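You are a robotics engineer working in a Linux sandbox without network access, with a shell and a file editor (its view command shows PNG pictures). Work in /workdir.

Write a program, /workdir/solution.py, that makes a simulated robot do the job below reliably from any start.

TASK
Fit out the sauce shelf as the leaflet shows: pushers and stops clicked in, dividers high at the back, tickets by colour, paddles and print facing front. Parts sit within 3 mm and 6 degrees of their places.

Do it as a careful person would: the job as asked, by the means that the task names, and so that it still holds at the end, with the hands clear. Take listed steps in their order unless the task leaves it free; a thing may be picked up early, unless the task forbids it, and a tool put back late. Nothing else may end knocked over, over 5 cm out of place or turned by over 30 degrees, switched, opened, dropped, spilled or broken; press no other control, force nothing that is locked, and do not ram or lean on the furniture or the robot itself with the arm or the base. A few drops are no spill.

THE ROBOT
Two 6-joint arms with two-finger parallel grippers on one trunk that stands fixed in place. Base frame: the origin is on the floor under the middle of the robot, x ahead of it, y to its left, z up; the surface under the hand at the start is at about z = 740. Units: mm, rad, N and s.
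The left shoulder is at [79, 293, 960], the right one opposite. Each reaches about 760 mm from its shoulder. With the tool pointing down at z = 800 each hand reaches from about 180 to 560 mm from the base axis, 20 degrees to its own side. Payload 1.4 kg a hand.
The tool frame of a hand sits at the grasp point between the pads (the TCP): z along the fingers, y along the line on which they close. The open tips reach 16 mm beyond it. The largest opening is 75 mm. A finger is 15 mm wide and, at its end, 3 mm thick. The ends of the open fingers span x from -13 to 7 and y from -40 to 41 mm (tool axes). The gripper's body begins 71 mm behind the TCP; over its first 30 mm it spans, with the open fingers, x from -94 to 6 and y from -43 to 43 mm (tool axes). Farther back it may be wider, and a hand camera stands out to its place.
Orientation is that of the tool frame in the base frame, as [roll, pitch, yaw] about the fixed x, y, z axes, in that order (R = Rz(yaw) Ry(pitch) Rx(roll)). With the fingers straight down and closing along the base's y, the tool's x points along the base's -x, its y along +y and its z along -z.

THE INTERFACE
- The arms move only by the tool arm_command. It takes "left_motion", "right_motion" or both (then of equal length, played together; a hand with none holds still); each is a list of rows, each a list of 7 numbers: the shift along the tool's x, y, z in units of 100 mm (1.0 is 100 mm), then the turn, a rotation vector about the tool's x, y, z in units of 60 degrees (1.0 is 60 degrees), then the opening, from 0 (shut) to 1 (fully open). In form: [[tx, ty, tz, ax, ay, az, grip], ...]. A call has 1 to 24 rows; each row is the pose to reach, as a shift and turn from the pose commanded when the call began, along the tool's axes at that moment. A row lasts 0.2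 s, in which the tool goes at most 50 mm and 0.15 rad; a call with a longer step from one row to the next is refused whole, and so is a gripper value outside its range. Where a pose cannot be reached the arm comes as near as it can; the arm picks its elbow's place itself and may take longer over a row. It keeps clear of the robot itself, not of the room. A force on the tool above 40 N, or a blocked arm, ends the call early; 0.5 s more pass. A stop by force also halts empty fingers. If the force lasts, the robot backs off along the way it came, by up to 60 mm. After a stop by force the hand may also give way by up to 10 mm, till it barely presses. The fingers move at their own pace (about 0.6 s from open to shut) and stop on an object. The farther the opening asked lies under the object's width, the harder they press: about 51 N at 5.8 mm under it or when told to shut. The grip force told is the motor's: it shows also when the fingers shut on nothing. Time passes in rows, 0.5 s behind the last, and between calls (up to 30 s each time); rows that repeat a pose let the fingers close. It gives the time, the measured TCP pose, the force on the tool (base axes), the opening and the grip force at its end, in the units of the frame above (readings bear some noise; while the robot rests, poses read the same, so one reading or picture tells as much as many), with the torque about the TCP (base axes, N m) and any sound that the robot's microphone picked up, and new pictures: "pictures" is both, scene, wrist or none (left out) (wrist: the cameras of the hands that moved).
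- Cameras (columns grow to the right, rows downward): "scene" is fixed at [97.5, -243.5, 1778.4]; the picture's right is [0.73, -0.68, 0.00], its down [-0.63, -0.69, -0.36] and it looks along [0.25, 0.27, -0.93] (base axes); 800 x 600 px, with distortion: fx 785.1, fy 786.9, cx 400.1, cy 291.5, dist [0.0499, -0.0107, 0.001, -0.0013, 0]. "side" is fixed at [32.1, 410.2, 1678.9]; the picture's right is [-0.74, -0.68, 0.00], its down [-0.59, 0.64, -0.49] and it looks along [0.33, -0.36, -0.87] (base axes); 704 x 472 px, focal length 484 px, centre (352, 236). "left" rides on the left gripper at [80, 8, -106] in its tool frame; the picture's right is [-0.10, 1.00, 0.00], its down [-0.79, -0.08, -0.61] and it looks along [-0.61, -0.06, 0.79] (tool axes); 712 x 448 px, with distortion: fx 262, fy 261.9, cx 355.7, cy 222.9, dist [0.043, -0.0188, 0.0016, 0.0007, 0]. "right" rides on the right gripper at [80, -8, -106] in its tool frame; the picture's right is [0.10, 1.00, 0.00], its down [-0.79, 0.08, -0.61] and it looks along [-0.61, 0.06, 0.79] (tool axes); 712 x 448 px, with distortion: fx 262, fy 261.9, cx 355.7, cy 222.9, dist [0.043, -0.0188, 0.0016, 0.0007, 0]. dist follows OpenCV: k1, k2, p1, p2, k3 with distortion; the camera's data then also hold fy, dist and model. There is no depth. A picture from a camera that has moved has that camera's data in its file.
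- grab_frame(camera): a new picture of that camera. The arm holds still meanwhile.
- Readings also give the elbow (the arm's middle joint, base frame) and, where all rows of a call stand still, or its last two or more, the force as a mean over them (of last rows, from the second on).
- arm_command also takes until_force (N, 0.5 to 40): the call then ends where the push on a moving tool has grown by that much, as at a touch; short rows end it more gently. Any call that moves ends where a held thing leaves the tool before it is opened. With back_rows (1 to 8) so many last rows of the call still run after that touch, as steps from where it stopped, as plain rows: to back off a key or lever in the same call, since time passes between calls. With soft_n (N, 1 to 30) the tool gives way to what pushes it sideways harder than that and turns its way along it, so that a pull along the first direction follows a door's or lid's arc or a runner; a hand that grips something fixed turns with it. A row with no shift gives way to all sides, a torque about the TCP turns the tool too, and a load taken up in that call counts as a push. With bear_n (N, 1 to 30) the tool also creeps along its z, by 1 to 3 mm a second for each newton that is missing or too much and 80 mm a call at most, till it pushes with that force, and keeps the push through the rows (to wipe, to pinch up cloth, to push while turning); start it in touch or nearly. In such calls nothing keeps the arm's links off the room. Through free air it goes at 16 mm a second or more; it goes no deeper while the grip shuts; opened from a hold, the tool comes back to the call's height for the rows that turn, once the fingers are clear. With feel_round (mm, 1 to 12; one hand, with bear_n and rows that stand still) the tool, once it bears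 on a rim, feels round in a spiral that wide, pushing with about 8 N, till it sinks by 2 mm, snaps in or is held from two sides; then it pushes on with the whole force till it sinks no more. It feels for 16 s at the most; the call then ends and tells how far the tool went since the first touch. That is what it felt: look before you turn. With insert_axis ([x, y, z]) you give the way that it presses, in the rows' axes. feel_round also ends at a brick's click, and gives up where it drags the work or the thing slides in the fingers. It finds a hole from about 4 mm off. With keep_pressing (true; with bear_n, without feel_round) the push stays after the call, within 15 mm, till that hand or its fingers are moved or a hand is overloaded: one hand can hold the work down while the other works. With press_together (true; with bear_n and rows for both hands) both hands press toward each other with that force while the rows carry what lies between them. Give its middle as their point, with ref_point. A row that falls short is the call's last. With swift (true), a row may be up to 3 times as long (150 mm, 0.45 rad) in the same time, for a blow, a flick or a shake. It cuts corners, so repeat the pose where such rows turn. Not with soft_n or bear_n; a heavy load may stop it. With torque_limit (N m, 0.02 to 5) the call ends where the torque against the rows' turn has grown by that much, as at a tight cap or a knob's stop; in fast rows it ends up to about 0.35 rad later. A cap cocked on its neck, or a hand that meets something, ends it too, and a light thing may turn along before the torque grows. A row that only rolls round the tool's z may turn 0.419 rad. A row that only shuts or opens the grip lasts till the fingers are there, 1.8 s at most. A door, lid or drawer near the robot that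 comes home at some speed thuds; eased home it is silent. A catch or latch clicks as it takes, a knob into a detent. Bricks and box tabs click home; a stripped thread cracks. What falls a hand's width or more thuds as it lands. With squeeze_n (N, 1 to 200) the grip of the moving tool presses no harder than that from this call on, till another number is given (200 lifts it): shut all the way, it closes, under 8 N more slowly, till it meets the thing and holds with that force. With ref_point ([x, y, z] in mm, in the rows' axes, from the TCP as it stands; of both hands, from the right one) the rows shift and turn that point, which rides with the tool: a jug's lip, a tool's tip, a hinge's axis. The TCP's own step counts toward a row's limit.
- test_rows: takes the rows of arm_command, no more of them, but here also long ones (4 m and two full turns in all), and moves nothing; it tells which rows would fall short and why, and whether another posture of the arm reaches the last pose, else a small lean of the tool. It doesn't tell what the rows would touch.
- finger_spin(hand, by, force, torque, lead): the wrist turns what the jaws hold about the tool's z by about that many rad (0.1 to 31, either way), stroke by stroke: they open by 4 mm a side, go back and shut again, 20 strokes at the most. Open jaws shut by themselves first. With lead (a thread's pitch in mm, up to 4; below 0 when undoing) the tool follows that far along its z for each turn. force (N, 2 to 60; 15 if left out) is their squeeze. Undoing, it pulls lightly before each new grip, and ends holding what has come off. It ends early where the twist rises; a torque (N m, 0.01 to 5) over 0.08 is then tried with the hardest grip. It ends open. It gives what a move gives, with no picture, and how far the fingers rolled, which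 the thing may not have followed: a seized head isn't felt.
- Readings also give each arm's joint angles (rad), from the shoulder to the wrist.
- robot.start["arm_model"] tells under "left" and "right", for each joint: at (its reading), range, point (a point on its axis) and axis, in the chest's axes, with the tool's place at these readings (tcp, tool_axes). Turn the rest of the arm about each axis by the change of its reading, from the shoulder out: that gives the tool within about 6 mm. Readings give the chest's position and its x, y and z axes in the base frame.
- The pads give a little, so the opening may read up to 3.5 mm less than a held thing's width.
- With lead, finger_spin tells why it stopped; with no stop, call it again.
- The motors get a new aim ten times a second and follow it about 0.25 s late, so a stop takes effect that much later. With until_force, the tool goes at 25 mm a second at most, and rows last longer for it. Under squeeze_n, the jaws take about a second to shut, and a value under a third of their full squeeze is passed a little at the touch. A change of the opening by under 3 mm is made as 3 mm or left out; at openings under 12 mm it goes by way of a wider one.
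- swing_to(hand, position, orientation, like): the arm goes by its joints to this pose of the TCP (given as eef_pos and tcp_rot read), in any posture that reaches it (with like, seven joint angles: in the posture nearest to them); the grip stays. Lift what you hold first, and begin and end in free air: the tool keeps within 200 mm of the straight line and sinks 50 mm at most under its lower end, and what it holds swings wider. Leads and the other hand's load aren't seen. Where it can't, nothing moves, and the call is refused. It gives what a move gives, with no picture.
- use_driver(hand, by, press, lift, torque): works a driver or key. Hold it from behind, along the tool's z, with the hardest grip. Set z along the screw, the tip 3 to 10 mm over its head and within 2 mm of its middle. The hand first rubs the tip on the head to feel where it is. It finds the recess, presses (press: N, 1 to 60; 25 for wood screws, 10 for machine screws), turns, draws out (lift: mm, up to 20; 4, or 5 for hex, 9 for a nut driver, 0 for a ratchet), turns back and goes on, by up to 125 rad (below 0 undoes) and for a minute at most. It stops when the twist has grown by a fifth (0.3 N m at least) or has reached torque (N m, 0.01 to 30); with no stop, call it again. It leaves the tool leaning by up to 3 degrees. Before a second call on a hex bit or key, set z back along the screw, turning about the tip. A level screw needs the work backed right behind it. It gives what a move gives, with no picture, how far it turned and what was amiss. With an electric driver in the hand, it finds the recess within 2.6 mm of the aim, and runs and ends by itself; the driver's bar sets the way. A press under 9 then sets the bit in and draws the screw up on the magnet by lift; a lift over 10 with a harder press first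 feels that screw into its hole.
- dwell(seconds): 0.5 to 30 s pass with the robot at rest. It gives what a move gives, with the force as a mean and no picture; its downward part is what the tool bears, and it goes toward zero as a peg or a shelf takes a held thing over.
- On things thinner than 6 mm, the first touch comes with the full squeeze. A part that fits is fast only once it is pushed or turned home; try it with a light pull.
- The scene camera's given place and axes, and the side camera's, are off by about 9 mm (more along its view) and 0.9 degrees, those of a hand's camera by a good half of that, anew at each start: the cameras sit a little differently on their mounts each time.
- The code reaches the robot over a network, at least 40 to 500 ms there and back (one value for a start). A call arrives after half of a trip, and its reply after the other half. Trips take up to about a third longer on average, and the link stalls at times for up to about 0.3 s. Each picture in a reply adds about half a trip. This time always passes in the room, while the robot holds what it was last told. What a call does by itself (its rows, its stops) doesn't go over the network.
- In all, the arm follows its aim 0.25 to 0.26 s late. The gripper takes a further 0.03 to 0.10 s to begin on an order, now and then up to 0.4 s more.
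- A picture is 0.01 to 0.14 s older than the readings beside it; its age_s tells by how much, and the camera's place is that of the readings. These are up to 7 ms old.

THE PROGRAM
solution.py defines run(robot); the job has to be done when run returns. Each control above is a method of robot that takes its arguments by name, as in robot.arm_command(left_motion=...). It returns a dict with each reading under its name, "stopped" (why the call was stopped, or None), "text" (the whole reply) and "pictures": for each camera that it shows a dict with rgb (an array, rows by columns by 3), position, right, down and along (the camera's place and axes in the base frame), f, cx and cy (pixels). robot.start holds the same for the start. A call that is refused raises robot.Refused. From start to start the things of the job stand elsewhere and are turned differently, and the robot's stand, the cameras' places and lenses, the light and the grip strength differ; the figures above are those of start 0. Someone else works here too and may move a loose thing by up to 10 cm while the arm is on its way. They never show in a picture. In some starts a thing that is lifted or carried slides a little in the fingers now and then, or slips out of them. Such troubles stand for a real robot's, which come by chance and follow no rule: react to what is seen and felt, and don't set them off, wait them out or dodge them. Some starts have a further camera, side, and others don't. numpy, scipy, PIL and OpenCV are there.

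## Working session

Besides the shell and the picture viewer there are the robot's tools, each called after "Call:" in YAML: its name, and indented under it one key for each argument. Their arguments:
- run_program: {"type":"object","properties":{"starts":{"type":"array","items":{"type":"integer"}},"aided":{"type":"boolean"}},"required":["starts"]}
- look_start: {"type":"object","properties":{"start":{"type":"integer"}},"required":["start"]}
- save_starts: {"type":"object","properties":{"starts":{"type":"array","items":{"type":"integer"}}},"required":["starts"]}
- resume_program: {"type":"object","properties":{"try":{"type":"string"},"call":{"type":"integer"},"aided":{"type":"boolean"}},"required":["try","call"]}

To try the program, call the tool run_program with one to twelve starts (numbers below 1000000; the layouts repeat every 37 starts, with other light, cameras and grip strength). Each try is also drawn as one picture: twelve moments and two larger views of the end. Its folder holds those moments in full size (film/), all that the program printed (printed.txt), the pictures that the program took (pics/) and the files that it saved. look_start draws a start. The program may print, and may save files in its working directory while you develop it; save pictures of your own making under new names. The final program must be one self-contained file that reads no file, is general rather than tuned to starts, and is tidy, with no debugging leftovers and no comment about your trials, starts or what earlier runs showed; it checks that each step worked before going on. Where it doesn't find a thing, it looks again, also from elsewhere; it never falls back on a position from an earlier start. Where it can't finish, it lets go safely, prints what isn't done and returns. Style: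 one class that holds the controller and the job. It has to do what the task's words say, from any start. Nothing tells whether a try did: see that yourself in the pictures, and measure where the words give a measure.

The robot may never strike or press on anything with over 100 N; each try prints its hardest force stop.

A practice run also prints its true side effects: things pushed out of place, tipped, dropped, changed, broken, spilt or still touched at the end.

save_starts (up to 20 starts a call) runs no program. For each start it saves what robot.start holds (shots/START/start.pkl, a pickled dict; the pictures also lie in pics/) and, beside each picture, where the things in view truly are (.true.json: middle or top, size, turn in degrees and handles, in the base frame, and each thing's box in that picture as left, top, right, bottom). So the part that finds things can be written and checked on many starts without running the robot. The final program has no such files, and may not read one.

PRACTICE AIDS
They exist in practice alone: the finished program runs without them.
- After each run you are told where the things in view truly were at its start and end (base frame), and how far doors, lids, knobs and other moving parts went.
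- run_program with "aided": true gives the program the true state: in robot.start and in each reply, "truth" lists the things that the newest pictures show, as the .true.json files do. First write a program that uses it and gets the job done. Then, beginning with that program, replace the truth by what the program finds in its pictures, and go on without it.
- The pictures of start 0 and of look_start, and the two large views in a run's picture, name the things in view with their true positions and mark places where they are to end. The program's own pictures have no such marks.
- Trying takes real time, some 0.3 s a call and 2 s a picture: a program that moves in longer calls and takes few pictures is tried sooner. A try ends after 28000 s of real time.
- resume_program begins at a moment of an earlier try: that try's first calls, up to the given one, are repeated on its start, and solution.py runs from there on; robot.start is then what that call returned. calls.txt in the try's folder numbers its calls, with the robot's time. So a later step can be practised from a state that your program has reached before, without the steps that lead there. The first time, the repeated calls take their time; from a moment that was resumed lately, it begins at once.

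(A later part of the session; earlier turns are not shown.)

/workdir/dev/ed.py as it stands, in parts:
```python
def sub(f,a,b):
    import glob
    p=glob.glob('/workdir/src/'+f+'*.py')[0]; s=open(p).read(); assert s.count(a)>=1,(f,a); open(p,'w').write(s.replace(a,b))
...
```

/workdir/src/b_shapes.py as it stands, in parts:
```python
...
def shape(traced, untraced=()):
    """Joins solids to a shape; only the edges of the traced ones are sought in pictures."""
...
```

```bash
cd /workdir && cat src/h_job.py; cat dev/build.py dev/wrap.py dev/resume.py dev/lg dev/x1.py dev/ed.py
```

```text
    # ------------------------------------------------------------ finding things

    def views_round(self, centre):
        """Pictures of a spot from three sides, taken with the nearer hand."""
        arm = self.left if centre[1] > 0 else self.right
        self.engage(arm)
        arm.gap, views, way = 0., [], centre - arm.chain.origin[:2]
        spot = pose(*arm.chain.origin[:2], yaw=np.degrees(np.arctan2(way[1], way[0]))) @ pose(np.clip(norm(way), 250, 420))
        for yaw in (-60, 0, 60):
            self.travel(arm, self.raised(arm, spot @ pose(yaw=yaw) @ tool_pose(-20, 0, TABLE_Z, pitch=16), 130))
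            views.append(self.look(arm))
        return views

    def sight(self, thing):
        """Seeks a thing with the fixed cameras."""
        for arm in self.arms:
            self.park(arm)
        for camera in self.cameras.values():
            view = self.snap(camera)
            if self.search([view], thing, (470, 0), 500):
                self.observe(view, thing)
                self.loosen(thing, on_table(thing.T, 4, 1))
                return True
        return False

    def spots_for(self, thing):
        """Where to look for a thing: where it was last, where the fixed cameras see it, then all over the table."""
        if self.known(thing):
            yield carry(self.where(thing), thing.shape.middle)[:2]
        if self.sight(thing):
            spot, thing.T = carry(thing.T, thing.shape.middle)[:2], None
            yield spot
        yield from np.array([(280., -280.), (480., -280.), (360., 0.), (280., 280.), (480., 280.)])

    def find(self, thing):
        """Finds a thing that hasn't been seen yet, or wasn't where it had been."""
        thing.doubted = False
        if thing in self.holders and self.sight(thing):
            return
        for spot in self.spots_for(thing):
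            views = self.views_round(spot)
            if self.known(thing) and self.agreement(views, thing, self.where(thing)) > .65:
                self.loosen(thing, spread(2, 2, 1, 1, 1, 2))
                return
            thing.T = None
            for other in self.holders + self.parts:
                if other.T is None and self.search(views, other, spot, 260):
                    self.observe(views[-1], other)
            if self.known(thing):
                return
        raise RuntimeError(f"a {thing.name} is nowhere to be seen")

    def calibrate(self, arm):
        """Shows the hand's camera its fingers and the shelf in several postures."""
        self.engage(arm)
        x, y = self.shelf.T[:2, 3]
        for number, (back, aside, up, yaw, pitch, gap) in enumerate((
                (70, 60, 170, 0, 10, 75), (20, 110, 130, 65, 15, 35), (130, 40, 110, -15, 0, 8), (40, 60, 120, 5, 32, 55))):
            arm.gap = gap
            self.travel(arm, tool_pose(x - back, y + arm.sense * aside, TABLE_Z + up, -arm.sense * yaw, pitch))
            view = self.snap(arm.camera)
            self.observe(view, arm.hand)
            if number == 0:
                self.observe(view, self.shelf, noise=spread(3, 3, 3, 1, 1, 1))
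            for thing in self.holders:
                self.observe(view, thing, .7)
        arm.calibrated = True

    def take_stock(self):
        """Makes sure that the arms are calibrated and that the place of everything is known."""
        for thing in self.holders:
            if thing.doubted or thing.T is None:
                self.find(thing)
        for arm in self.arms:
            if not arm.calibrated:
                self.calibrate(arm)
        for thing in self.parts:
            if thing.doubted or thing.T is None:
                self.find(thing)
        if self.table is None:
            corners = np.vstack([carry(self.where(thing), thing.shape.corners) for thing in self.things()])
            self.table = ConvexHull(corners[:, :2]).equations

    # ------------------------------------------------------------ the job

    def slide_shelf(self, shift):
        """With spread fingertips, draws the shelf nearer by its front rail or pushes it back by its front."""
        way, track, force = np.sign(shift), self.shelf.T, 3.
        touch = tool_pose(-132, 0, 19, pitch=45) if way > 0 else tool_pose(-66, 0, 28.5, pitch=20)
        arm = self.left if track[1, 3] > 0 else self.right
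        self.engage(arm)
        arm.gap = FULL_GAP
        self.travel(arm, track @ pose(-12 * way, 0, 30) @ touch)
        self.require(arm, self.shelf)
        track, done = self.shelf.T, 0.
        self.settle(arm, track @ pose(-8 * way) @ touch, 1.5, 8)
        self.glide(arm, track @ touch, 4)
        for _ in range(24):
            if (shift - done) * way < 4:
                break
            step = np.clip(shift - done, -12, 12)
            hands = [pose(done + ahead) @ track @ touch for ahead in np.linspace(0, step, 4)]
            self.play(arm, [self.lean(arm, self.angles_for(arm, T), (way * force, 0, 0), T[:3, 3]) for T in hands])
            self.shelf.T = pose((self.where(arm.hand, self.shelf) - touch)[0, 3]) @ self.shelf.T
            self.loosen(self.shelf, on_table(self.shelf.T, 3, 1))
            self.require(arm, self.shelf)
            went = (self.shelf.T - track)[0, 3] - done
            done, self.drawn = done + went, self.drawn - went
            force = np.clip(force + .12 * way * (step - went), 1, 14)
            self.note("slide", float(done), float(force), pose_step(inv(track) @ self.shelf.T) * [1, 1, 1, 57, 57, 57], (self.where(arm.hand, self.shelf) - touch)[:3, 3])  # DEV
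        self.relax(arm)
        self.glide(arm, self.shelf.T @ pose(-12 * way, 0, 4) @ touch, 6)

    def draw_shelf(self):
        """Brings the back of the shelf within reach, once nothing stands in the way."""
        shift = max(SHELF_REACH - self.shelf.T[0, 3], self.drawn - LONGEST_DRAW)
        if shift < -10 and all(
                distance(self.shelf.shape, carry(inv(pose(shift) @ self.shelf.T) @ thing.T, thing.shape.corners)) > 6
                for thing in self.things() if thing.parent is None and thing is not self.shelf):
            self.slide_shelf(shift)

    def sits(self, part, goal):
        """Whether a part is seen within half the tolerance of its place."""
        miss = pose_step(inv(goal) @ self.where(part, self.shelf))
        self.note("sits", self.label(part), miss * [1, 1, 1, 57, 57, 57])  # DEV
        return norm(miss[:3]) < 2.2 and norm(miss[3:]) < np.radians(5)

    def advance(self, parts, goal):
        """Makes the next move toward having one of the parts at the goal."""
        if not any(arm.load for arm in self.arms):
            self.draw_shelf()
            moves = [move for move in (self.plan(part, goal) for part in parts if part not in self.fitted) if move]
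            if not moves:
                raise RuntimeError(f"no hand can bring a {parts[0].name} to its place")
            self.move = move = min(moves, key=lambda move: move.cost)
            self.note("move", self.label(move.part), move.arm.side, "cost", float(move.cost), move.grasp.T[:3, 3], move.grasp.T[:3, 2], "to", move.T[:3, 3], move.T[:3, 0], move.final)  # DEV
            self.pick(move.arm, move.part, move.grasp)
        move = self.move
        if move.part.name == "pusher" and not move.final:
            self.set_down(move.arm, move.holder, move.T)
        else:
            self.seat(move.arm, move.holder, move.T)
            self.require(move.arm, self.shelf, move.part)
        if move.final and self.sits(move.part, goal):
            self.fitted.append(move.part)

    def steps(self):
        """The leaflet's steps as (parts that will do, place); each kind begins at the far side from its supply."""
        lanes = sorted(LANES.values(), reverse=True)
        return ([(self.pushers, pose(48, y, 14)) for y in lanes] + [(self.stops, pose(-79, y, 10)) for y in lanes]
                + [(self.dividers, pose(0, y, 11)) for y in DIVIDER_ROWS]
                + [([ticket], pose(-106, y, 10)) for ticket, y in zip(self.tickets, lanes)]
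                + [([self.header], HEADER_PLACE)])

    def work(self):
        steps, mishaps, shaken = self.steps(), 0, False
        while (len(self.fitted) < len(steps) or self.drawn > 25) and mishaps < MOST_MISHAPS:
            try:
                if shaken:
                    for arm in self.arms:
                        self.back_off(arm)
                    shaken = False
                self.note("mark", len(self.fitted))  # DEV
                self.take_stock()
                if len(self.fitted) < len(steps):
                    self.advance(*steps[len(self.fitted)])
                else:
                    self.slide_shelf(self.drawn - 8)
            except (RuntimeError, self.robot.Refused) as mishap:
                print("Trying again:", mishap)
                self.note("MISHAP", str(mishap))  # DEV
                mishaps, shaken = mishaps + 1, True
        for arm in self.arms:
            self.park(arm)
        if len(self.fitted) < len(steps):
            print("Not fitted:", ", ".join(parts[0].name for parts, _ in steps[len(self.fitted):]))


def run(robot):
    ShelfFitter(robot).work()
"""build.py [final | tail.py ...] -> solution.py ; always writes tmp/sol.py (importable, with DEV lines)"""
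import sys,glob,re
body=''.join(open(f).read() for f in sorted(glob.glob('/workdir/src/[a-z]_*.py')))
open('/workdir/tmp/sol.py','w').write(body)
if sys.argv[1:]==['final']:
    open('/workdir/solution.py','w').write(''.join(l for l in body.splitlines(True) if '# DEV' not in l))
elif sys.argv[1:]:
    open('/workdir/solution.py','w').write(body+''.join(open(f).read() if f.endswith('.py') else f+'\n' for f in ['/workdir/dev/wrap.py']+sys.argv[1:]))


# ======================================================= dev wrapper
import pickle, time, traceback, os
np.set_printoptions(precision=2, suppress=True, linewidth=200)
def deg(v): return np.r_[v[:3], np.degrees(v[3:])]
class Spy:
    def __init__(s, robot): s.robot = robot; s.start = robot.start; s.Refused = robot.Refused; s.n = 0; s.last = robot.start; s.rt = 0
    def __getattr__(s, k):
        def call(**kw):
            s.n += 1; t = time.time(); s.last = getattr(s.robot, k)(**kw); s.rt += time.time() - t; return s.last
        return call
class Dev(ShelfFitter):
    log = []; lines = []; marks = []
    def say(s, *a): s.lines.append('[%d] ' % s.robot.n + ' '.join(('%.2f' % x if isinstance(x, float) else str(x)) for x in a))
    def label(s, t): return t.name + str([f is t for f in s.frames if f.name == t.name].index(True))
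    def state(s):
        d = {k: v for k, v in s.__dict__.items() if k != 'robot'}; d['reading'] = {k: v for k, v in s.reading.items() if k != 'pictures'}
        forms = [f.shape for f in s.frames]
        for f in s.frames: f.shape = None
        b = pickle.dumps(d)
        for f, x in zip(s.frames, forms): f.shape = x
        return b
    def snap(s, camera):
        v = super().snap(camera); v.n = s.robot.n; p = s.robot.last['pictures'][camera.name]
        import zlib
        s.log.append(('snap', v.n, camera.name, {k: x for k, x in p.items() if k != 'rgb'}, zlib.compress(s.state(), 1))); return v
    def note(s, kind, *a):
        if kind == 'fit':
            view, thing, T, cov, fit, found, blur = a
            s.say('  fit', s.label(thing), 'OK ' if found else 'BAD', 'sh %.2f n %d blur %.1f chi %.0f' % (fit.share, fit.count, blur, fit.step @ inv(cov) @ fit.step), deg(fit.step))
            if fit.count: s.log.append(('fit', view.n, s.label(thing), T @ step_pose(fit.step), fit.rim.points.astype(np.float32), fit.good, found))
        elif kind == 'try': a[3] > .55 and s.say('   try', s.label(a[0]), a[1][:3, 3], a[1][2, :3], float(a[2]), float(a[3]))
        elif kind == 'mark':
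            s.say('MARK', *a); s.marks.append((s.robot.n, a, s.state()))
        else: s.say(kind, *a)
def restore(F, b):
    forms = [f.shape for f in F.frames]; F.__dict__.update(pickle.loads(b))
    for f, x in zip(F.frames, forms): f.shape = x
RESUME = None
def run(robot):
    t0 = time.time(); spy = Spy(robot)
    if RESUME:
        import base64, zlib
        start, n, b = pickle.loads(zlib.decompress(base64.b64decode(RESUME))); now = spy.start; spy.start = start
        F = Dev(spy); restore(F, b); spy.n = n
    else: F = Dev(spy)
    try: main(F)
    except Exception: F.say(traceback.format_exc()); print(traceback.format_exc()[-1500:])
    print('calls', spy.n, 'robot t', F.reading['t'], 'real %.0f in calls %.0f' % (time.time() - t0, spy.rt))
    st = dict(spy.start); st['pictures'] = {c: {k: x for k, x in p.items() if k != 'rgb'} for c, p in st['pictures'].items()}
    pickle.dump(dict(start=st, log=F.log, marks=F.marks), open('log.pkl', 'wb')); open('log.txt', 'w').write('\n'.join(F.lines) + '\n')
"""resume.py RUN CALL -> tmp/resume.py"""
import sys,pickle,glob,zlib,base64
d=pickle.load(open(sorted(glob.glob(f'/workdir/runs/{sys.argv[1]}*'))[0]+'/log.pkl','rb'))
if len(sys.argv)<3: print([(m[0],*m[1]) for m in d['marks']]); sys.exit()
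m=[m for m in d['marks'] if m[0]==int(sys.argv[2])][-1]
open('/workdir/tmp/resume.py','w').write('RESUME = %r\n'%base64.b64encode(zlib.compress(pickle.dumps((d['start'],m[0],m[2])))))
#!/bin/bash
# lg RUN [from [to]] : the log without good fits
f=$(ls -d /workdir/runs/$1*|head -1)/log.txt
awk -F'[][]' -v a=${2:-0} -v b=${3:-99999} '$2+0>=a && $2+0<=b || $0!~/^\[/' $f | grep -v "${X:-try \|settle\|OK  sh}" | sed 's/  */ /g' | cut -c1-${W:-200}

def main(F): F.work()
def sub(f,a,b):
    import glob
    p=glob.glob('/workdir/src/'+f+'*.py')[0]; s=open(p).read(); assert s.count(a)>=1,(f,a); open(p,'w').write(s.replace(a,b))
def cut(f,a,b,new):
    import glob
    p=glob.glob('/workdir/src/'+f+'*.py')[0]; s=open(p).read(); i=s.index(a); j=s.index(b,i) if b else len(s); open(p,'w').write(s[:i]+new+s[j:])
```

```bash
cd /workdir && export OMP_NUM_THREADS=1 && python dev/resume.py 022 && python dev/resume.py 022 322; python dev/build.py tmp/resume.py dev/x1.py; ls runs | tail -5
```

```text
[(298, 9), (322, 10), (328, 10), (334, 10)]
018_start0
019_start0
020_start0
021_start0
022_start0
```

Call:
resume_program:
  try: "022_start0"
  call: 322

```text
start 0: the program ran to its end; ended at 581 s after 94 calls; force stops 0; side effects: none; picture: runs/023_start0/film.png
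truly, at the start (base frame, mm): lane divider middle [400.0, 281.0, 775.0], turned -90.0 degrees; lane divider middle [400.0, 323.0, 775.0], turned -90.0 degrees; lane divider middle [400.0, 365.0, 775.0], turned -90.0 degrees; lane divider middle [400.0, 407.0, 775.0], turned -90.0 degrees; marinara ticket middle [465.0, -283.0, 758.0], turned -90.0 degrees; pesto ticket middle [525.0, -283.0, 758.0], turned -90.0 degrees; alfredo ticket middle [405.0, -283.0, 758.0], turned -90.0 degrees; header sign middle [400.0, 453.0, 800.0], turned 0.0 degrees; pusher middle [302.0, -149.0, 769.0], turned -97.0 degrees; front stop middle [405.0, -187.0, 766.0], turned -90.0 degrees; pusher middle [259.0, -238.0, 769.0], turned -63.0 degrees; front stop middle [465.0, -187.0, 766.0], turned -90.0 degrees; pusher middle [307.0, -332.0, 759.0], turned -147.0 degrees; front stop middle [525.0, -187.0, 766.0], turned -90.0 degrees; sauce shelf middle [410.0, 60.0, 752.0], turned -90.0 degrees; punch carrier middle [445.0, -685.0, 751.0], turned -90.0 degrees
truly, at the end (base frame, mm): lane divider middle [409.0, -72.0, 785.0], turned -90.0 degrees; lane divider middle [410.0, 16.0, 785.0], turned -90.0 degrees; lane divider middle [409.0, 104.0, 785.0], turned -90.0 degrees; lane divider middle [409.0, 192.0, 785.0], turned -90.0 degrees; marinara ticket middle [304.0, 148.0, 768.0], turned -90.0 degrees; pesto ticket middle [304.0, 60.0, 768.0], turned -90.0 degrees; alfredo ticket middle [304.0, -28.0, 768.0], turned -90.0 degrees; header sign middle [400.0, 453.0, 800.0], turned 0.0 degrees; pusher middle [455.0, 148.0, 783.0], turned -90.0 degrees; front stop middle [331.0, 148.0, 776.0], turned -90.0 degrees; pusher middle [455.0, 60.0, 783.0], turned -90.0 degrees;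 front stop middle [331.0, 60.0, 776.0], turned -90.0 degrees; pusher middle [455.0, -28.0, 783.0], turned -90.0 degrees; front stop middle [331.0, -28.0, 776.0], turned -90.0 degrees; sealed dip cup middle [285.0, 598.0, 760.0], turned -90.0 degrees; frozen spinach stromboli middle [425.0, 598.0, 756.0], turned -93.0 degrees
Trying again: no hand can bring a ticket to its place
Trying again: no hand can bring a ticket to its place
Trying again: no hand can bring a ticket to its place
Trying again: no hand can bring a ticket to its place
Not fitted: ticket, header
calls 416 robot t 581.4 real 104 in calls 100
```

```bash
cd /workdir && dev/lg 023
```

```text
[322] MARK 10
[322] move ticket0 right cost 5.84 [-5.67 0. 35.12] [ 0.26 0. -0.97] to [-106. 88. 10.] [1. 0. 0.] True
[330] grasp ticket [ 0.72 -0.19 -0.4 -0.06 -0.06 0.15]
[334] held ticket [ 1.14 0.02 0.27 0. -1.46 0.04] 54.90
[341] above [ 0.83 -0.41 10.77 0.89 -0.41 10.57]
[342] wiggle 4 [ 1.52 -0.15 5.74 1.67 -0.15 5.56] [0. 0. 0. 0.] [-1.1, -1.9, 1.7] None
[343] wiggle 7 [ 1.19 -0.56 -0.19 1.31 -0.57 -0.54] [-0.15 0.01 -0.17 0.01] [-3.2, -5.9, 5.7] None
[344] wiggle 8 [ 0.89 -0.38 -0.03 0.89 -0.38 -0.39] [-0. 0. -0. 0.] [-1.8, -2.0, 8.3] None
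[348] sits ticket0 [ 0.31 0.16 -0.88 0.42 1.25 0.4 ]
[348] MARK 11
[348] move ticket1 right cost 5.63 [-5.67 0. 35.12] [ 0.26 0. -0.97] to [-106. 0. 10.] [1. 0. 0.] True
[355] grasp ticket [0.3 0.04 0.3 0.11 0. 0.1 ]
[359] held ticket [ 1.84 0.03 1.78 0.01 -2.54 0.03] 54.90
[365] above [-0.01 1.56 11.3 -0.02 1.56 11.35]
[366] wiggle 4 [-0.15 0.78 6.99 -0.13 0.78 6.78] [0. 0. 0. 0.] [-2.7, -2.9, 1.0] None
[367] wiggle 7 [ 2.01 -0.09 -0.2 2.26 -0.09 -0.64] [ 0.02 -0.08 0.01 -0.08] [1.4, 2.8, 2.6] None
[368] wiggle 8 [ 1.85 -0.49 -0.41 1.98 -0.49 -0.81] [-0. -0. -0. -0.] [-2.4, -0.5, 8.9] None
[372] sits ticket1 [ 0.18 -0.12 -0.27 -0.34 0.57 -0.45]
[372] MARK 12
[372] move ticket2 right cost 5.19 [-5.67 0. 35.12] [ 0.26 0. -0.97] to [-106. -88. 10.] [1. 0. 0.] True
[379] grasp ticket [ 1.11 1.02 0.41 0.15 -0.25 0. ]
[383] held ticket [ 1.78 0.12 0.96 0.1 -1.68 0.01] 54.90
[389] above [-0.44 0.04 10.97 -0.57 0.04 10.79]
[390] wiggle 4 [ 1.9 -0.96 9.59 2. -0.96 9.42] [0. 0. 0. 0.] [-1.6, -0.8, 1.7] None
[391] wiggle 4 [1.89 0.04 8.59 1.88 0.04 8.44] [-0.19 0.1 -0.2 0.1 ] [-1.2, -0.7, 1.9] None
[392] wiggle 7 [1.56 0.83 2.14 1.68 0.83 2.08] [-0.38 0.09 -0.39 0.09] [1.6, 1.0, 0.6] None
[393] wiggle 8 [ 3.18 -0.56 -0.95 3.42 -0.56 -1.08] [-0. 0. -0. 0.] [-2.7, -1.9, 5.5] None
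[397] sits ticket2 [ 0.7 -0.3 -2.5 0.67 3.29 0.54]
[397] MARK 12
[397] MISHAP no hand can bring a ticket to its place
[403] MARK 12
[403] MISHAP no hand can bring a ticket to its place
[409] MARK 12
[409] MISHAP no hand can bring a ticket to its place
[415] MARK 12
[415] MISHAP no hand can bring a ticket to its place
```

View /workdir/runs/023_start0/film.png

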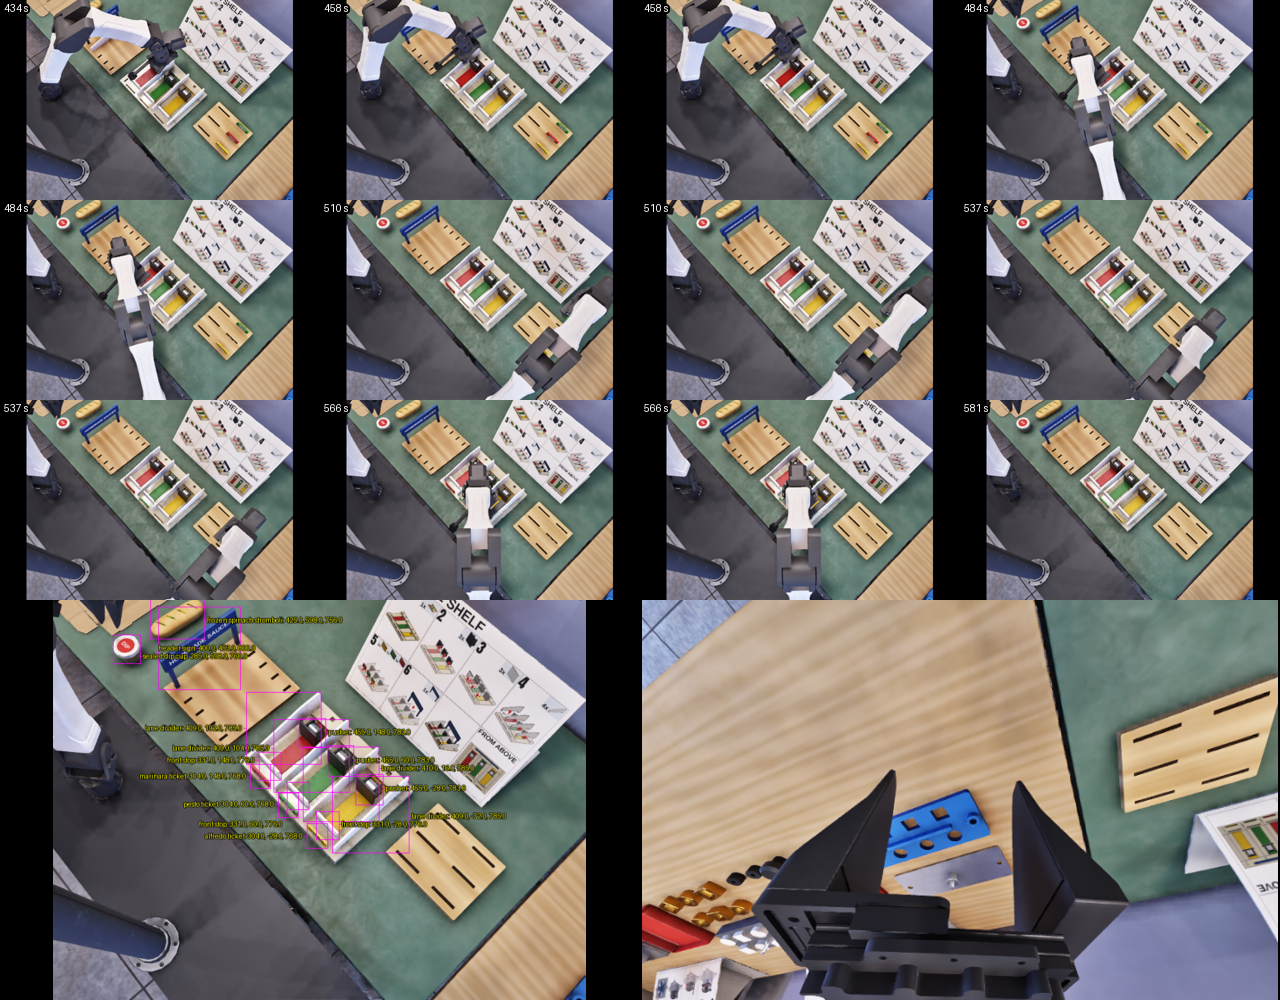

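```bash
cd /workdir && export OMP_NUM_THREADS=1 && python - <<'E'
import sys; sys.path.insert(0,'dev')
from ed import *
sub('h_','''        return norm(miss[:3]) < 2.2 and norm(miss[3:]) < np.radians(5)''','''        return max(norm(miss[:2]), miss[2]) < 2.2 and norm(miss[3:]) < np.radians(5)''')
E
python dev/resume.py 023 372; python dev/build.py tmp/resume.py dev/x1.py
```

```text
(no output)
```

Call:
resume_program:
  try: "023_start0"
  call: 372

```text
start 0: the program ran to its end; ended at 623 s after 73 calls; force stops 0; side effects: none; picture: runs/024_start0/film.png
truly, at the start (base frame, mm): lane divider middle [400.0, 281.0, 775.0], turned -90.0 degrees; lane divider middle [400.0, 323.0, 775.0], turned -90.0 degrees; lane divider middle [400.0, 365.0, 775.0], turned -90.0 degrees; lane divider middle [400.0, 407.0, 775.0], turned -90.0 degrees; marinara ticket middle [465.0, -283.0, 758.0], turned -90.0 degrees; pesto ticket middle [525.0, -283.0, 758.0], turned -90.0 degrees; alfredo ticket middle [405.0, -283.0, 758.0], turned -90.0 degrees; header sign middle [400.0, 453.0, 800.0], turned 0.0 degrees; pusher middle [302.0, -149.0, 769.0], turned -97.0 degrees; front stop middle [405.0, -187.0, 766.0], turned -90.0 degrees; pusher middle [259.0, -238.0, 769.0], turned -63.0 degrees; front stop middle [465.0, -187.0, 766.0], turned -90.0 degrees; pusher middle [307.0, -332.0, 759.0], turned -147.0 degrees; front stop middle [525.0, -187.0, 766.0], turned -90.0 degrees; sauce shelf middle [410.0, 60.0, 752.0], turned -90.0 degrees; punch carrier middle [445.0, -685.0, 751.0], turned -90.0 degrees
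truly, at the end (base frame, mm): lane divider middle [409.0, -72.0, 785.0], turned -90.0 degrees; lane divider middle [410.0, 16.0, 785.0], turned -90.0 degrees; lane divider middle [409.0, 104.0, 785.0], turned -90.0 degrees; lane divider middle [409.0, 188.0, 785.0], turned -90.0 degrees; marinara ticket middle [304.0, 148.0, 768.0], turned -90.0 degrees; pesto ticket middle [304.0, 60.0, 768.0], turned -90.0 degrees; alfredo ticket middle [304.0, -28.0, 768.0], turned -90.0 degrees; header sign middle [511.0, 61.0, 810.0], turned -90.0 degrees; pusher middle [455.0, 148.0, 783.0], turned -90.0 degrees; front stop middle [331.0, 148.0, 776.0], turned -90.0 degrees; pusher middle [455.0, 60.0, 783.0], turned -90.0 degrees; front stop middle [331.0, 60.0, 776.0], turned -90.0 degrees; pusher middle [455.0, -28.0, 783.0], turned -90.0 degrees; front stop middle [331.0, -28.0, 776.0], turned -90.0 degrees; sealed dip cup middle [285.0, 598.0, 760.0], turned -90.0 degrees; frozen spinach stromboli middle [425.0, 598.0, 756.0], turned -93.0 degrees
calls 445 robot t 622.6 real 119 in calls 115
```

```bash
cd /workdir && dev/lg 024 396; ls runs/024_start0/pics | tail -12
```

```text
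[399] sits ticket2 [ 0.07 -0.41 0.03 -1.58 -0.1 -0.95]
[399] MARK 13
[399] move header0 left cost 5.92 [ 0. 3.92 109.62] [-0. -0.38 -0.92] to [101. 0. 10.] [1. 0. 0.] True
[407] grasp header [ 1.2 -0.79 1.49 0.33 -0.03 0.19]
[413] held header [-0.18 2.75 0.68 1.27 0.11 0.15] 9.30
[417] fit rack0 BAD sh 1.00 n 40 blur 0.8 chi 73 [-10.46 3.66 -7.26 0.73 1.26 -0.31]
[417] fit shelf0 BAD sh 0.32 n 101 blur 1.4 chi 29 [ 2.79 1.94 -3.31 0.34 -0.4 -0.1 ]
[420] above [-0.04 1.34 13.55 -0.67 1.36 13.51]
[421] wiggle 4 [ 1.87 -2.46 12.79 3.57 -2.52 13.54] [0. 0. 0. 0.] [-7.8, 3.8, 0.8] None
[422] wiggle 4 [ 3.63 -2.3 12.81 4.6 -2.33 12.66] [-0.19 0.2 -0.2 0.2 ] [-6.9, 2.9, 0.4] None
[423] wiggle 4 [ 2.35 -2.28 12.77 3.93 -2.33 12.6 ] [-0.39 0.4 -0.4 0.4 ] [-5.3, 1.7, 0.5] None
[424] wiggle 4 [ 3.61 -0.66 13.02 4.72 -0.7 13.19] [-0.59 0.6 -0.6 0.6 ] [2.0, -0.4, 1.8] None
[425] wiggle 4 [-6.98 2.21 13.41 -9.04 2.26 14.3 ] [-0.79 0.67 -0.8 0.67] [6.5, -2.1, 4.6] None
[426] wiggle 4 [-13.38 2.65 13.02 -14.29 2.67 13.97] [-0.59 0.47 -0.6 0.47] [3.4, -1.9, 5.0] None
[427] wiggle 4 [-15.66 0.76 12.79 -15.38 0.74 14.44] [-0.39 0.27 -0.4 0.27] [-7.9, 3.1, 0.7] None
[430] fit shelf0 BAD sh 0.55 n 164 blur 2.5 chi 46 [ 8.39 -5.07 0.36 0.01 0.03 1.74]
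[430] fit shelf0 BAD sh 0.62 n 199 blur 9.4 chi 8 [ 8.6 -5.44 0.3 0.56 -0.49 1.92]
[435] above [-0.97 0.07 13.8 -0.98 0.07 13.98]
[436] wiggle 4 [-0.23 2.84 4.77 -0.49 2.83 5.93] [0. 0. 0. 0.] [-7.2, 3.6, -1.4] None
[437] wiggle 7 [-0.45 1.2 0.69 0.4 1.2 1.25] [ 0.02 -0.2 0.05 -0.2 ] [1.5, -0.1, 6.8] None
[438] wiggle 8 [0.19 1.23 0.43 0.5 1.23 0.53] [ 0. -0. 0. -0.] [-4.2, 1.5, 8.4] None
[442] sits header0 [ 0.26 -0.1 0.24 -0.14 -0.09 -0.46]
453_left.json
453_left.png
456_left.json
456_left.png
463_left.json
463_left.png
467_left.json
467_left.png
480_left.json
480_left.png
493_left.json
493_left.png
```

View /workdir/runs/024_start0/film.png

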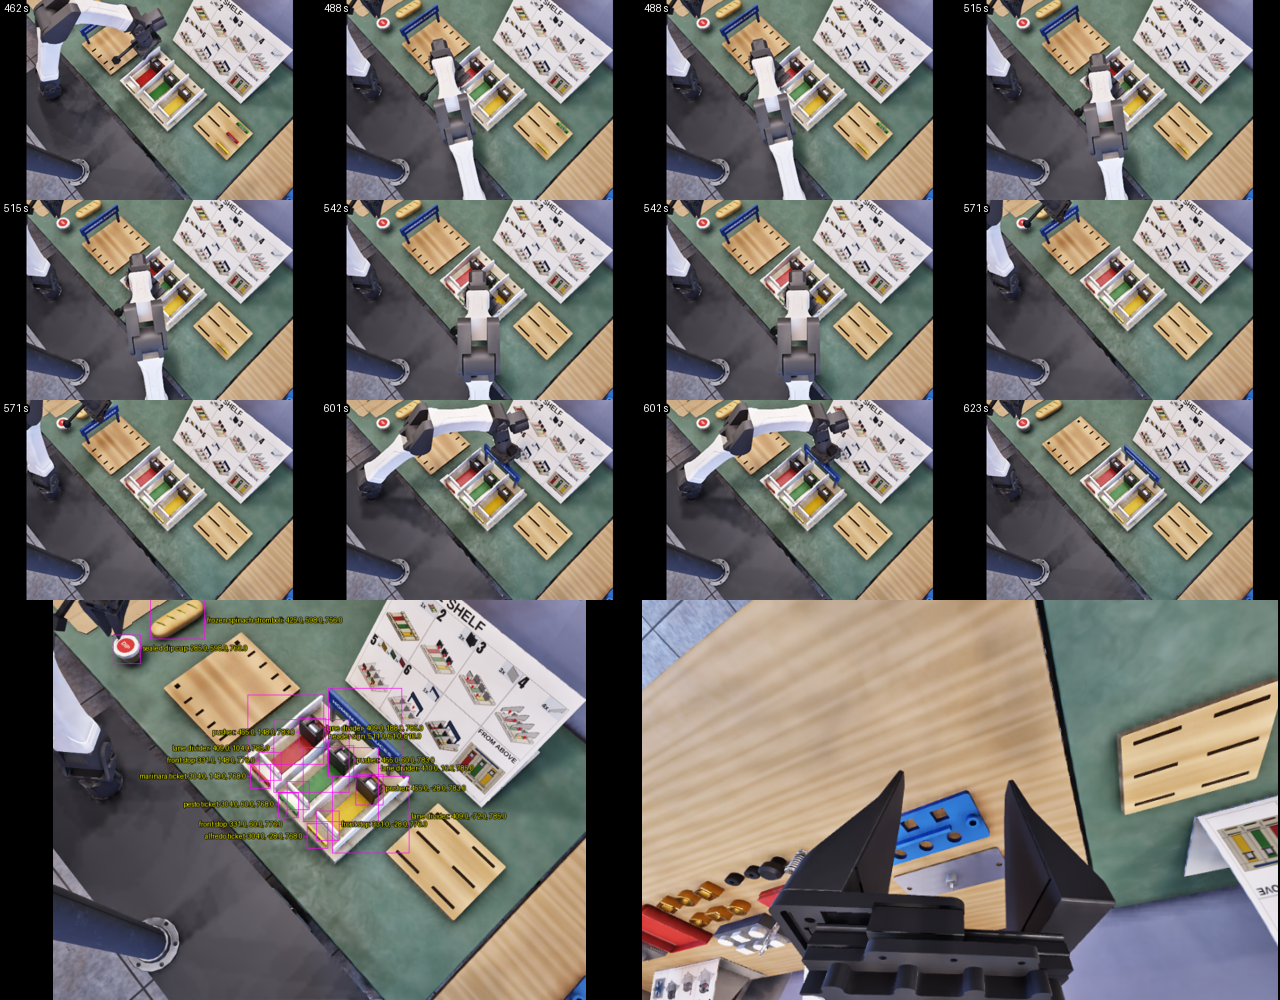

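```bash
cd /workdir && export OMP_NUM_THREADS=1 && cat dev/show.py; X=try dev/lg 024 407 445; python dev/show.py 024 full 413 417 430 442
```

```text
import sys; sys.path[:0]=['/workdir/tmp','/workdir/dev']
from sol import *
np.set_printoptions(precision=2,suppress=True,linewidth=200)
def overlay(view,items,s=2,crop=None,label=''):
    """items: (T camera-frame, rim, good)"""
    im=cv2.resize(view.image[:,:,::-1],None,fx=s,fy=s,interpolation=cv2.INTER_CUBIC).clip(0,255).astype(np.uint8); U=[]
    for T,rim,good in items:
        uv=project(view,carry(T,rim.points)); U.append(uv)
        for k,u in enumerate((uv+.5)*s-.5): cv2.circle(im,(int(u[0]*8),int(u[1]*8)),7,(255,255,0) if good is None else (0,255,0) if good[k] else (255,0,255),-1,cv2.LINE_AA,3)
    if crop:
        c=(U[0].min(0)+U[0].max(0))/2*s; im=cv2.getRectSubPix(im,crop,(int(c[0])+.5,int(c[1])+.5))
    if view.camera.name in('left','right'): im=im[::-1,::-1].copy()
    cv2.putText(im,label,(3,14),0,.5,(0,0,0),3); cv2.putText(im,label,(3,14),0,.5,(0,255,255),1)
    return im
def sheet(ims,cols,name='/workdir/tmp/a.png'):
    h=max(i.shape[0] for i in ims); w=max(i.shape[1] for i in ims)
    ims=[np.pad(i,((0,h-i.shape[0]),(0,w-i.shape[1]),(0,0))) for i in ims]; ims+= [ims[0]*0]*(-len(ims)%cols)
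    cv2.imwrite(name,np.vstack([np.hstack(ims[i:i+cols]) for i in range(0,len(ims),cols)]))
def pusher_T(t):
    T=pose(yaw=t['yaw']+90,pitch=-90 if t['tilt'] else 0); return pose(*t['centre'])@T@pose(2.5,0,-29)
def deg(v): return np.r_[v[:3],np.degrees(v[3:])]
import pickle,glob,zlib,os
class Run:
    def __init__(s,name):
        s.dir=sorted(glob.glob(f'/workdir/runs/{name}*'))[0]; d=pickle.load(open(s.dir+'/log.pkl','rb')); s.start=d['start']; s.log=d['log']; s.marks=d['marks']
        s.snaps={e[1]:e for e in s.log if e[0]=='snap'}
        files=[f for f in sorted(glob.glob(s.dir+'/pics/*.png')) if not os.path.basename(f).startswith('000')]
        s.files=dict(zip(s.snaps,files[-len(s.snaps):]))
    def fitter(s,b):
        F=ShelfFitter(Record(start=s.start)); forms=[f.shape for f in F.frames]; F.__dict__.update(pickle.loads(b))
        for f,x in zip(F.frames,forms): f.shape=x
        for a in F.arms: a.hand.shape=hand_shape(F.reading[a.side+'_finger_gap'],a.sense)
        F.notes=[]; F.note=lambda *a:F.notes.append(a); return F
    def at(s,n):
        e=s.snaps[n]; F=s.fitter(zlib.decompress(e[4])); cam=[f for f in F.frames if f.name==e[2]][0]
        return F,F.view_of(cam,dict(e[3],rgb=cv2.imread(s.files[n])[:,:,::-1]))
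    def show(s,n,scale=1,crop=None,first=None):
        F,v=s.at(n); fits=[e for e in s.log if e[0]=='fit' and e[1]==n]; fits=list({e[2]:e for e in fits}.values())
        if first: fits.sort(key=lambda e:not e[2].startswith(first))
        return overlay(v,[(e[3],Record(points=e[4]),e[5]) for e in fits],scale,crop if fits else None,'%d '%n+' '.join('%s:%.2f'%(e[2],e[5].mean()) for e in fits))
if __name__=='__main__':
    R=Run(sys.argv[1]); mode=sys.argv[2]; ns=[min(R.snaps,key=lambda n:abs(n-int(a))) for a in sys.argv[3:]]
    if mode=='full': sheet([R.show(n) for n in ns],2)
    elif mode=='big': sheet([R.show(n,2) for n in ns],1)
    else: sheet([R.show(n,2.5,(470,400),mode) for n in ns],3)
[407] fit rack1 OK sh 1.00 n 115 blur 0.9 chi 2 [ 0.22 0.63 0.19 0.04 -0.03 0.12]
[407] fit shelf0 OK sh 0.90 n 39 blur 0.4 chi 1 [ 0.34 0.12 -0.1 -0.01 -0. 0.03]
[407] fit header0 OK sh 0.82 n 190 blur 0.5 chi 3 [ 0.32 -0.19 0.03 0.53 0. -0.13]
[407] grasp header [ 1.2 -0.79 1.49 0.33 -0.03 0.19]
[408] settle [1.47 1.41 1.49] [ 2.63 0.11 -5.94 2.22 1.93 3.34] [ 3.25 -6.6 1.53 -2.22 1.47 1.55]
[409] settle [-0.67 -0.35 -0.66] [-1.33 0.16 2.8 -0.26 -1.52 -1.92] [ 2.65 -6.59 2.77 -2.35 0.8 0.69]
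[413] fit rack1 OK sh 1.00 n 119 blur 1.0 chi 2 [ 0.36 -0.82 0.19 -0.09 -0.06 -0.07]
[413] fit shelf0 OK sh 0.75 n 53 blur 0.3 chi 4 [-1.01 -0.12 -0.05 0.03 -0.06 -0.2 ]
[413] fit header0 OK sh 0.97 n 97 blur 1.0 chi 3 [-0.18 1.81 1.23 1.02 0.12 0.17]
[413] held header [-0.18 2.75 0.68 1.27 0.11 0.15] 9.30
[417] fit rack0 BAD sh 1.00 n 40 blur 0.8 chi 73 [-10.46 3.66 -7.26 0.73 1.26 -0.31]
[417] fit shelf0 BAD sh 0.32 n 101 blur 1.4 chi 29 [ 2.79 1.94 -3.31 0.34 -0.4 -0.1 ]
[417] fit shelf0 OK sh 0.74 n 19 blur 8.8 chi 4 [-9.56 4.55 1.09 -0.13 0.18 -1.61]
[417] fit header0 OK sh 0.81 n 99 blur 0.7 chi 1 [-0.16 0.36 -0.42 0.17 0.08 0.14]
[418] settle [-0.62 -1.68 1.21] [-1.51 -7.97 11.29 -8.36 -0.93 -0.83] [ -1.3 -12.66 8.69 -9.78 -0.17 -1.87]
[419] settle [-0.18 -1.18 1.15] [-0.59 -2.75 1.75 -1.32 0.31 1.99] [ -1.56 -13.9 9.48 -10.36 -0.05 -1.13]
[420] above [-0.04 1.34 13.55 -0.67 1.36 13.51]
[421] wiggle 4 [ 1.87 -2.46 12.79 3.57 -2.52 13.54] [0. 0. 0. 0.] [-7.8, 3.8, 0.8] None
[422] wiggle 4 [ 3.63 -2.3 12.81 4.6 -2.33 12.66] [-0.19 0.2 -0.2 0.2 ] [-6.9, 2.9, 0.4] None
[423] wiggle 4 [ 2.35 -2.28 12.77 3.93 -2.33 12.6 ] [-0.39 0.4 -0.4 0.4 ] [-5.3, 1.7, 0.5] None
[424] wiggle 4 [ 3.61 -0.66 13.02 4.72 -0.7 13.19] [-0.59 0.6 -0.6 0.6 ] [2.0, -0.4, 1.8] None
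[425] wiggle 4 [-6.98 2.21 13.41 -9.04 2.26 14.3 ] [-0.79 0.67 -0.8 0.67] [6.5, -2.1, 4.6] None
[426] wiggle 4 [-13.38 2.65 13.02 -14.29 2.67 13.97] [-0.59 0.47 -0.6 0.47] [3.4, -1.9, 5.0] None
[427] wiggle 4 [-15.66 0.76 12.79 -15.38 0.74 14.44] [-0.39 0.27 -0.4 0.27] [-7.9, 3.1, 0.7] None
[430] fit rack0 OK sh 1.00 n 42 blur 0.9 chi 1 [-0.69 -0.51 0.34 -0.05 0. -0.08]
[430] fit shelf0 BAD sh 0.55 n 164 blur 2.5 chi 46 [ 8.39 -5.07 0.36 0.01 0.03 1.74]
[430] fit shelf0 BAD sh 0.62 n 199 blur 9.4 chi 8 [ 8.6 -5.44 0.3 0.56 -0.49 1.92]
[430] fit shelf0 OK sh 0.55 n 164 blur 2.5 chi 46 [ 8.39 -5.06 0.37 0.01 0.03 1.74]
[430] fit header0 OK sh 0.79 n 95 blur 0.7 chi 1 [ 0.2 0.39 0.23 0.24 -0.03 -0.06]
[431] settle [6.47 0.41 0.98] [ 2.74 6.9 -14.24 -2.75 -1.07 -4.13] [ 0.4 -5.79 4.44 -8.11 -0.63 -0.93]
[432] settle [-2.56 3.9 -1.14] [ 3.01 -2.19 5.69 9.17 2.12 2.28] [ 1.75 -6.78 6.99 -3.98 0.26 0.07]
[433] settle [2.42 1.04 0.72] [ 1.61 7.33 -15.13 7.55 -0.91 -2.22] [ 2.46 -3.51 0.24 -0.58 -0.13 -0.95]
[434] settle [ 3.18 -0.62 1.05] [ 0.09 2.54 -7.11 -1.88 0.53 -3.29] [ 2.49 -2.37 -2.97 -1.42 0.09 -2.43]
[435] above [-0.97 0.07 13.8 -0.98 0.07 13.98]
[436] wiggle 4 [-0.23 2.84 4.77 -0.49 2.83 5.93] [0. 0. 0. 0.] [-7.2, 3.6, -1.4] None
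[437] wiggle 7 [-0.45 1.2 0.69 0.4 1.2 1.25] [ 0.02 -0.2 0.05 -0.2 ] [1.5, -0.1, 6.8] None
[438] wiggle 8 [0.19 1.23 0.43 0.5 1.23 0.53] [ 0. -0. 0. -0.] [-4.2, 1.5, 8.4] None
[442] fit rack0 OK sh 1.00 n 40 blur 0.7 chi 1 [ 1.13 -0.08 0.09 -0.05 -0.07 0.09]
[442] fit shelf0 OK sh 0.84 n 86 blur 1.1 chi 8 [-0.68 0.89 1.14 0.07 0.14 0.43]
[442] fit header0 OK sh 0.78 n 172 blur 4.1 chi 1 [ 0.34 -0.21 0.23 -0.13 -0.09 -0.5 ]
[442] sits header0 [ 0.26 -0.1 0.24 -0.14 -0.09 -0.46]
```

View /workdir/tmp/a.png

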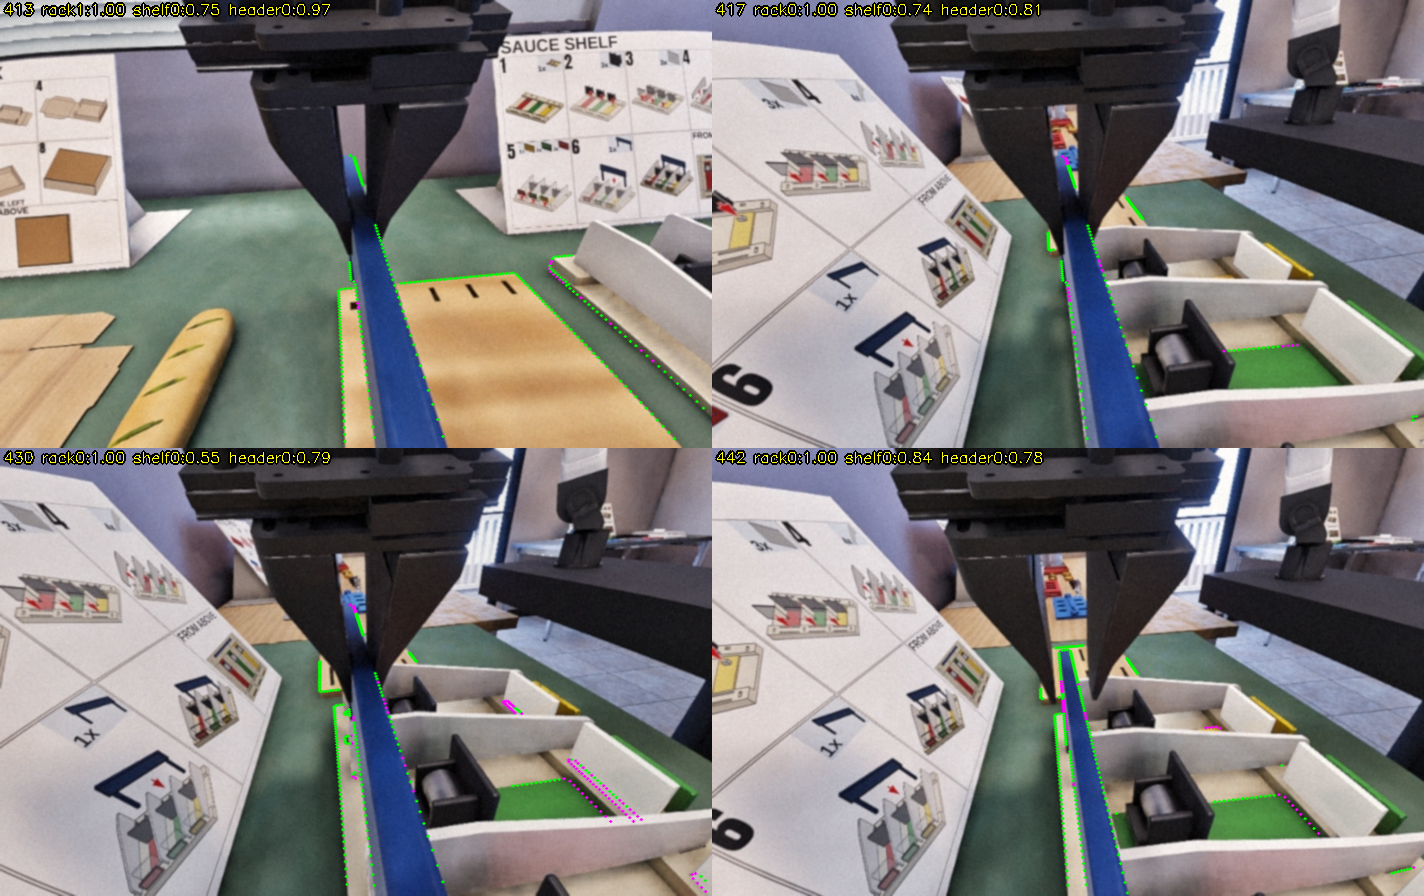

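```bash
cd /workdir && ls runs/024_start0/film runs/023_start0/film runs/024_start0; python - <<'E'
import cv2,glob,numpy as np
fs=sorted(glob.glob('runs/024_start0/film/*.png')+glob.glob('runs/024_start0/film/*.jpg'))
ims=[]
for f in fs:
    im=cv2.imread(f)
    if im.shape[:2]==(600,800):
        c=cv2.resize(im[130:290,260:440],None,fx=2,fy=2,interpolation=cv2.INTER_CUBIC); cv2.putText(c,f.split('/')[-1],(3,14),0,.5,(0,255,255),1); ims.append(c)
ims+=[ims[0]*0]*(-len(ims)%4)
cv2.imwrite('tmp/a.png',np.vstack([np.hstack(ims[i:i+4]) for i in range(0,len(ims),4)]))
E
```

```text
runs/023_start0/film:
00_434s.png
01_458s.png
02_458s.png
03_484s.png
04_484s.png
05_510s.png
06_510s.png
07_537s.png
08_537s.png
09_566s.png
10_566s.png
11_581s.png

runs/024_start0:
calls.txt
film
film.png
log.pkl
log.txt
pics
printed.txt
solution.py

runs/024_start0/film:
00_462s.png
01_488s.png
02_488s.png
03_515s.png
04_515s.png
05_542s.png
06_542s.png
07_571s.png
08_571s.png
09_601s.png
10_601s.png
11_623s.pngTraceback (most recent call last):
  File "<stdin>", line 8, in <module>
IndexError: list index out of range
```

View /workdir/tmp/a.png

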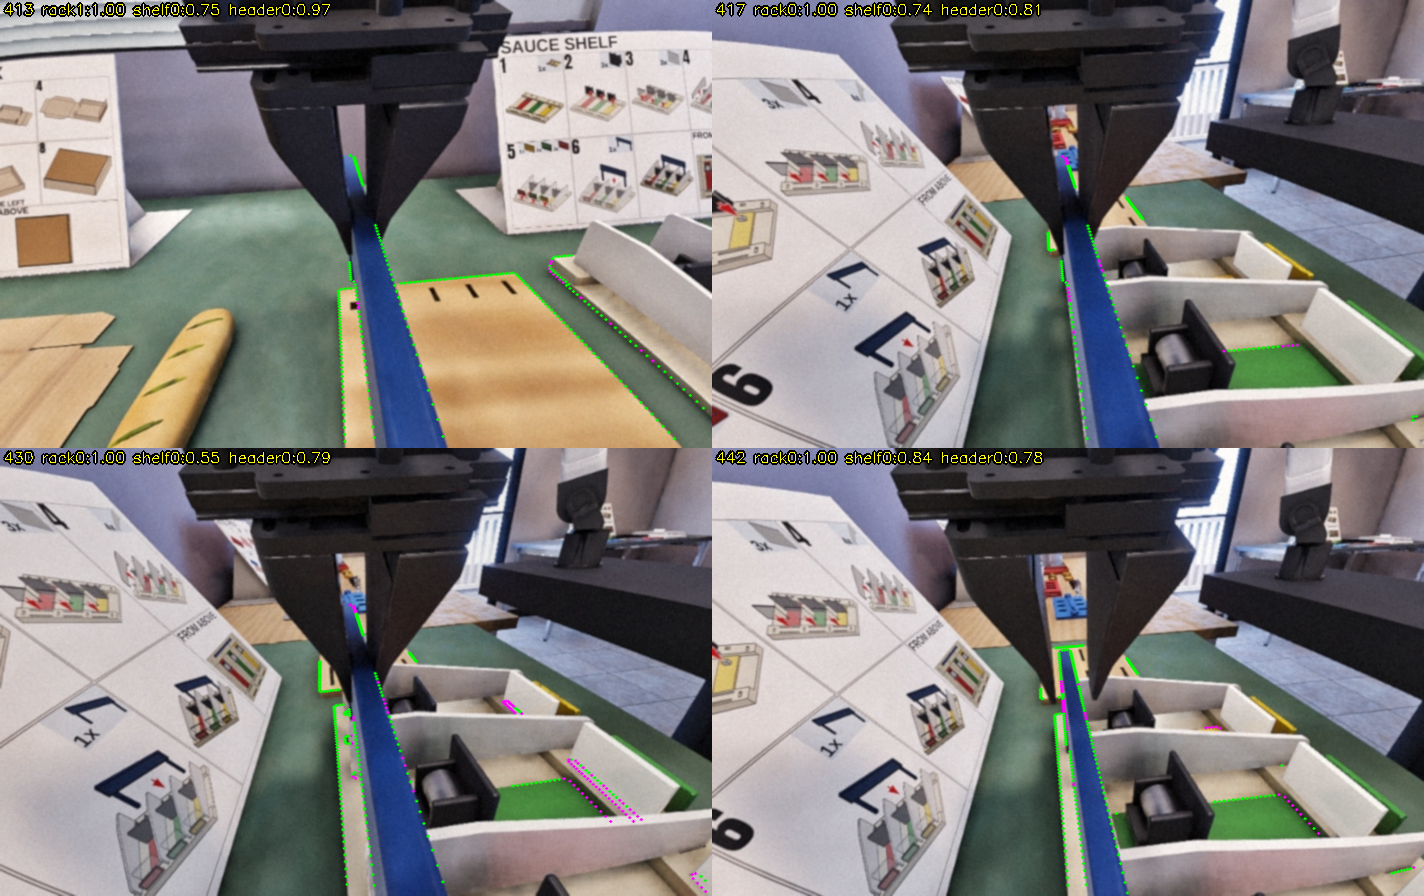

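```bash
cd /workdir && python - <<'E'
import cv2,glob,numpy as np
fs=['runs/023_start0/film/11_581s.png']+sorted(glob.glob('runs/024_start0/film/*.png'))[::2]+['runs/024_start0/film/11_623s.png']
ims=[]
for f in fs:
    im=cv2.imread(f); k=im.shape[1]/800
    c=cv2.resize(im[int(140*k):int(290*k),int(270*k):int(440*k)],(340,300),interpolation=cv2.INTER_CUBIC); cv2.putText(c,f.split('/')[-1],(3,14),0,.5,(0,255,255),1); ims.append(c)
print(im.shape)
ims+=[ims[0]*0]*(-len(ims)%4)
cv2.imwrite('tmp/a.png',np.vstack([np.hstack(ims[i:i+4]) for i in range(0,len(ims),4)]))
E
```

```text
(400, 640, 3)
```

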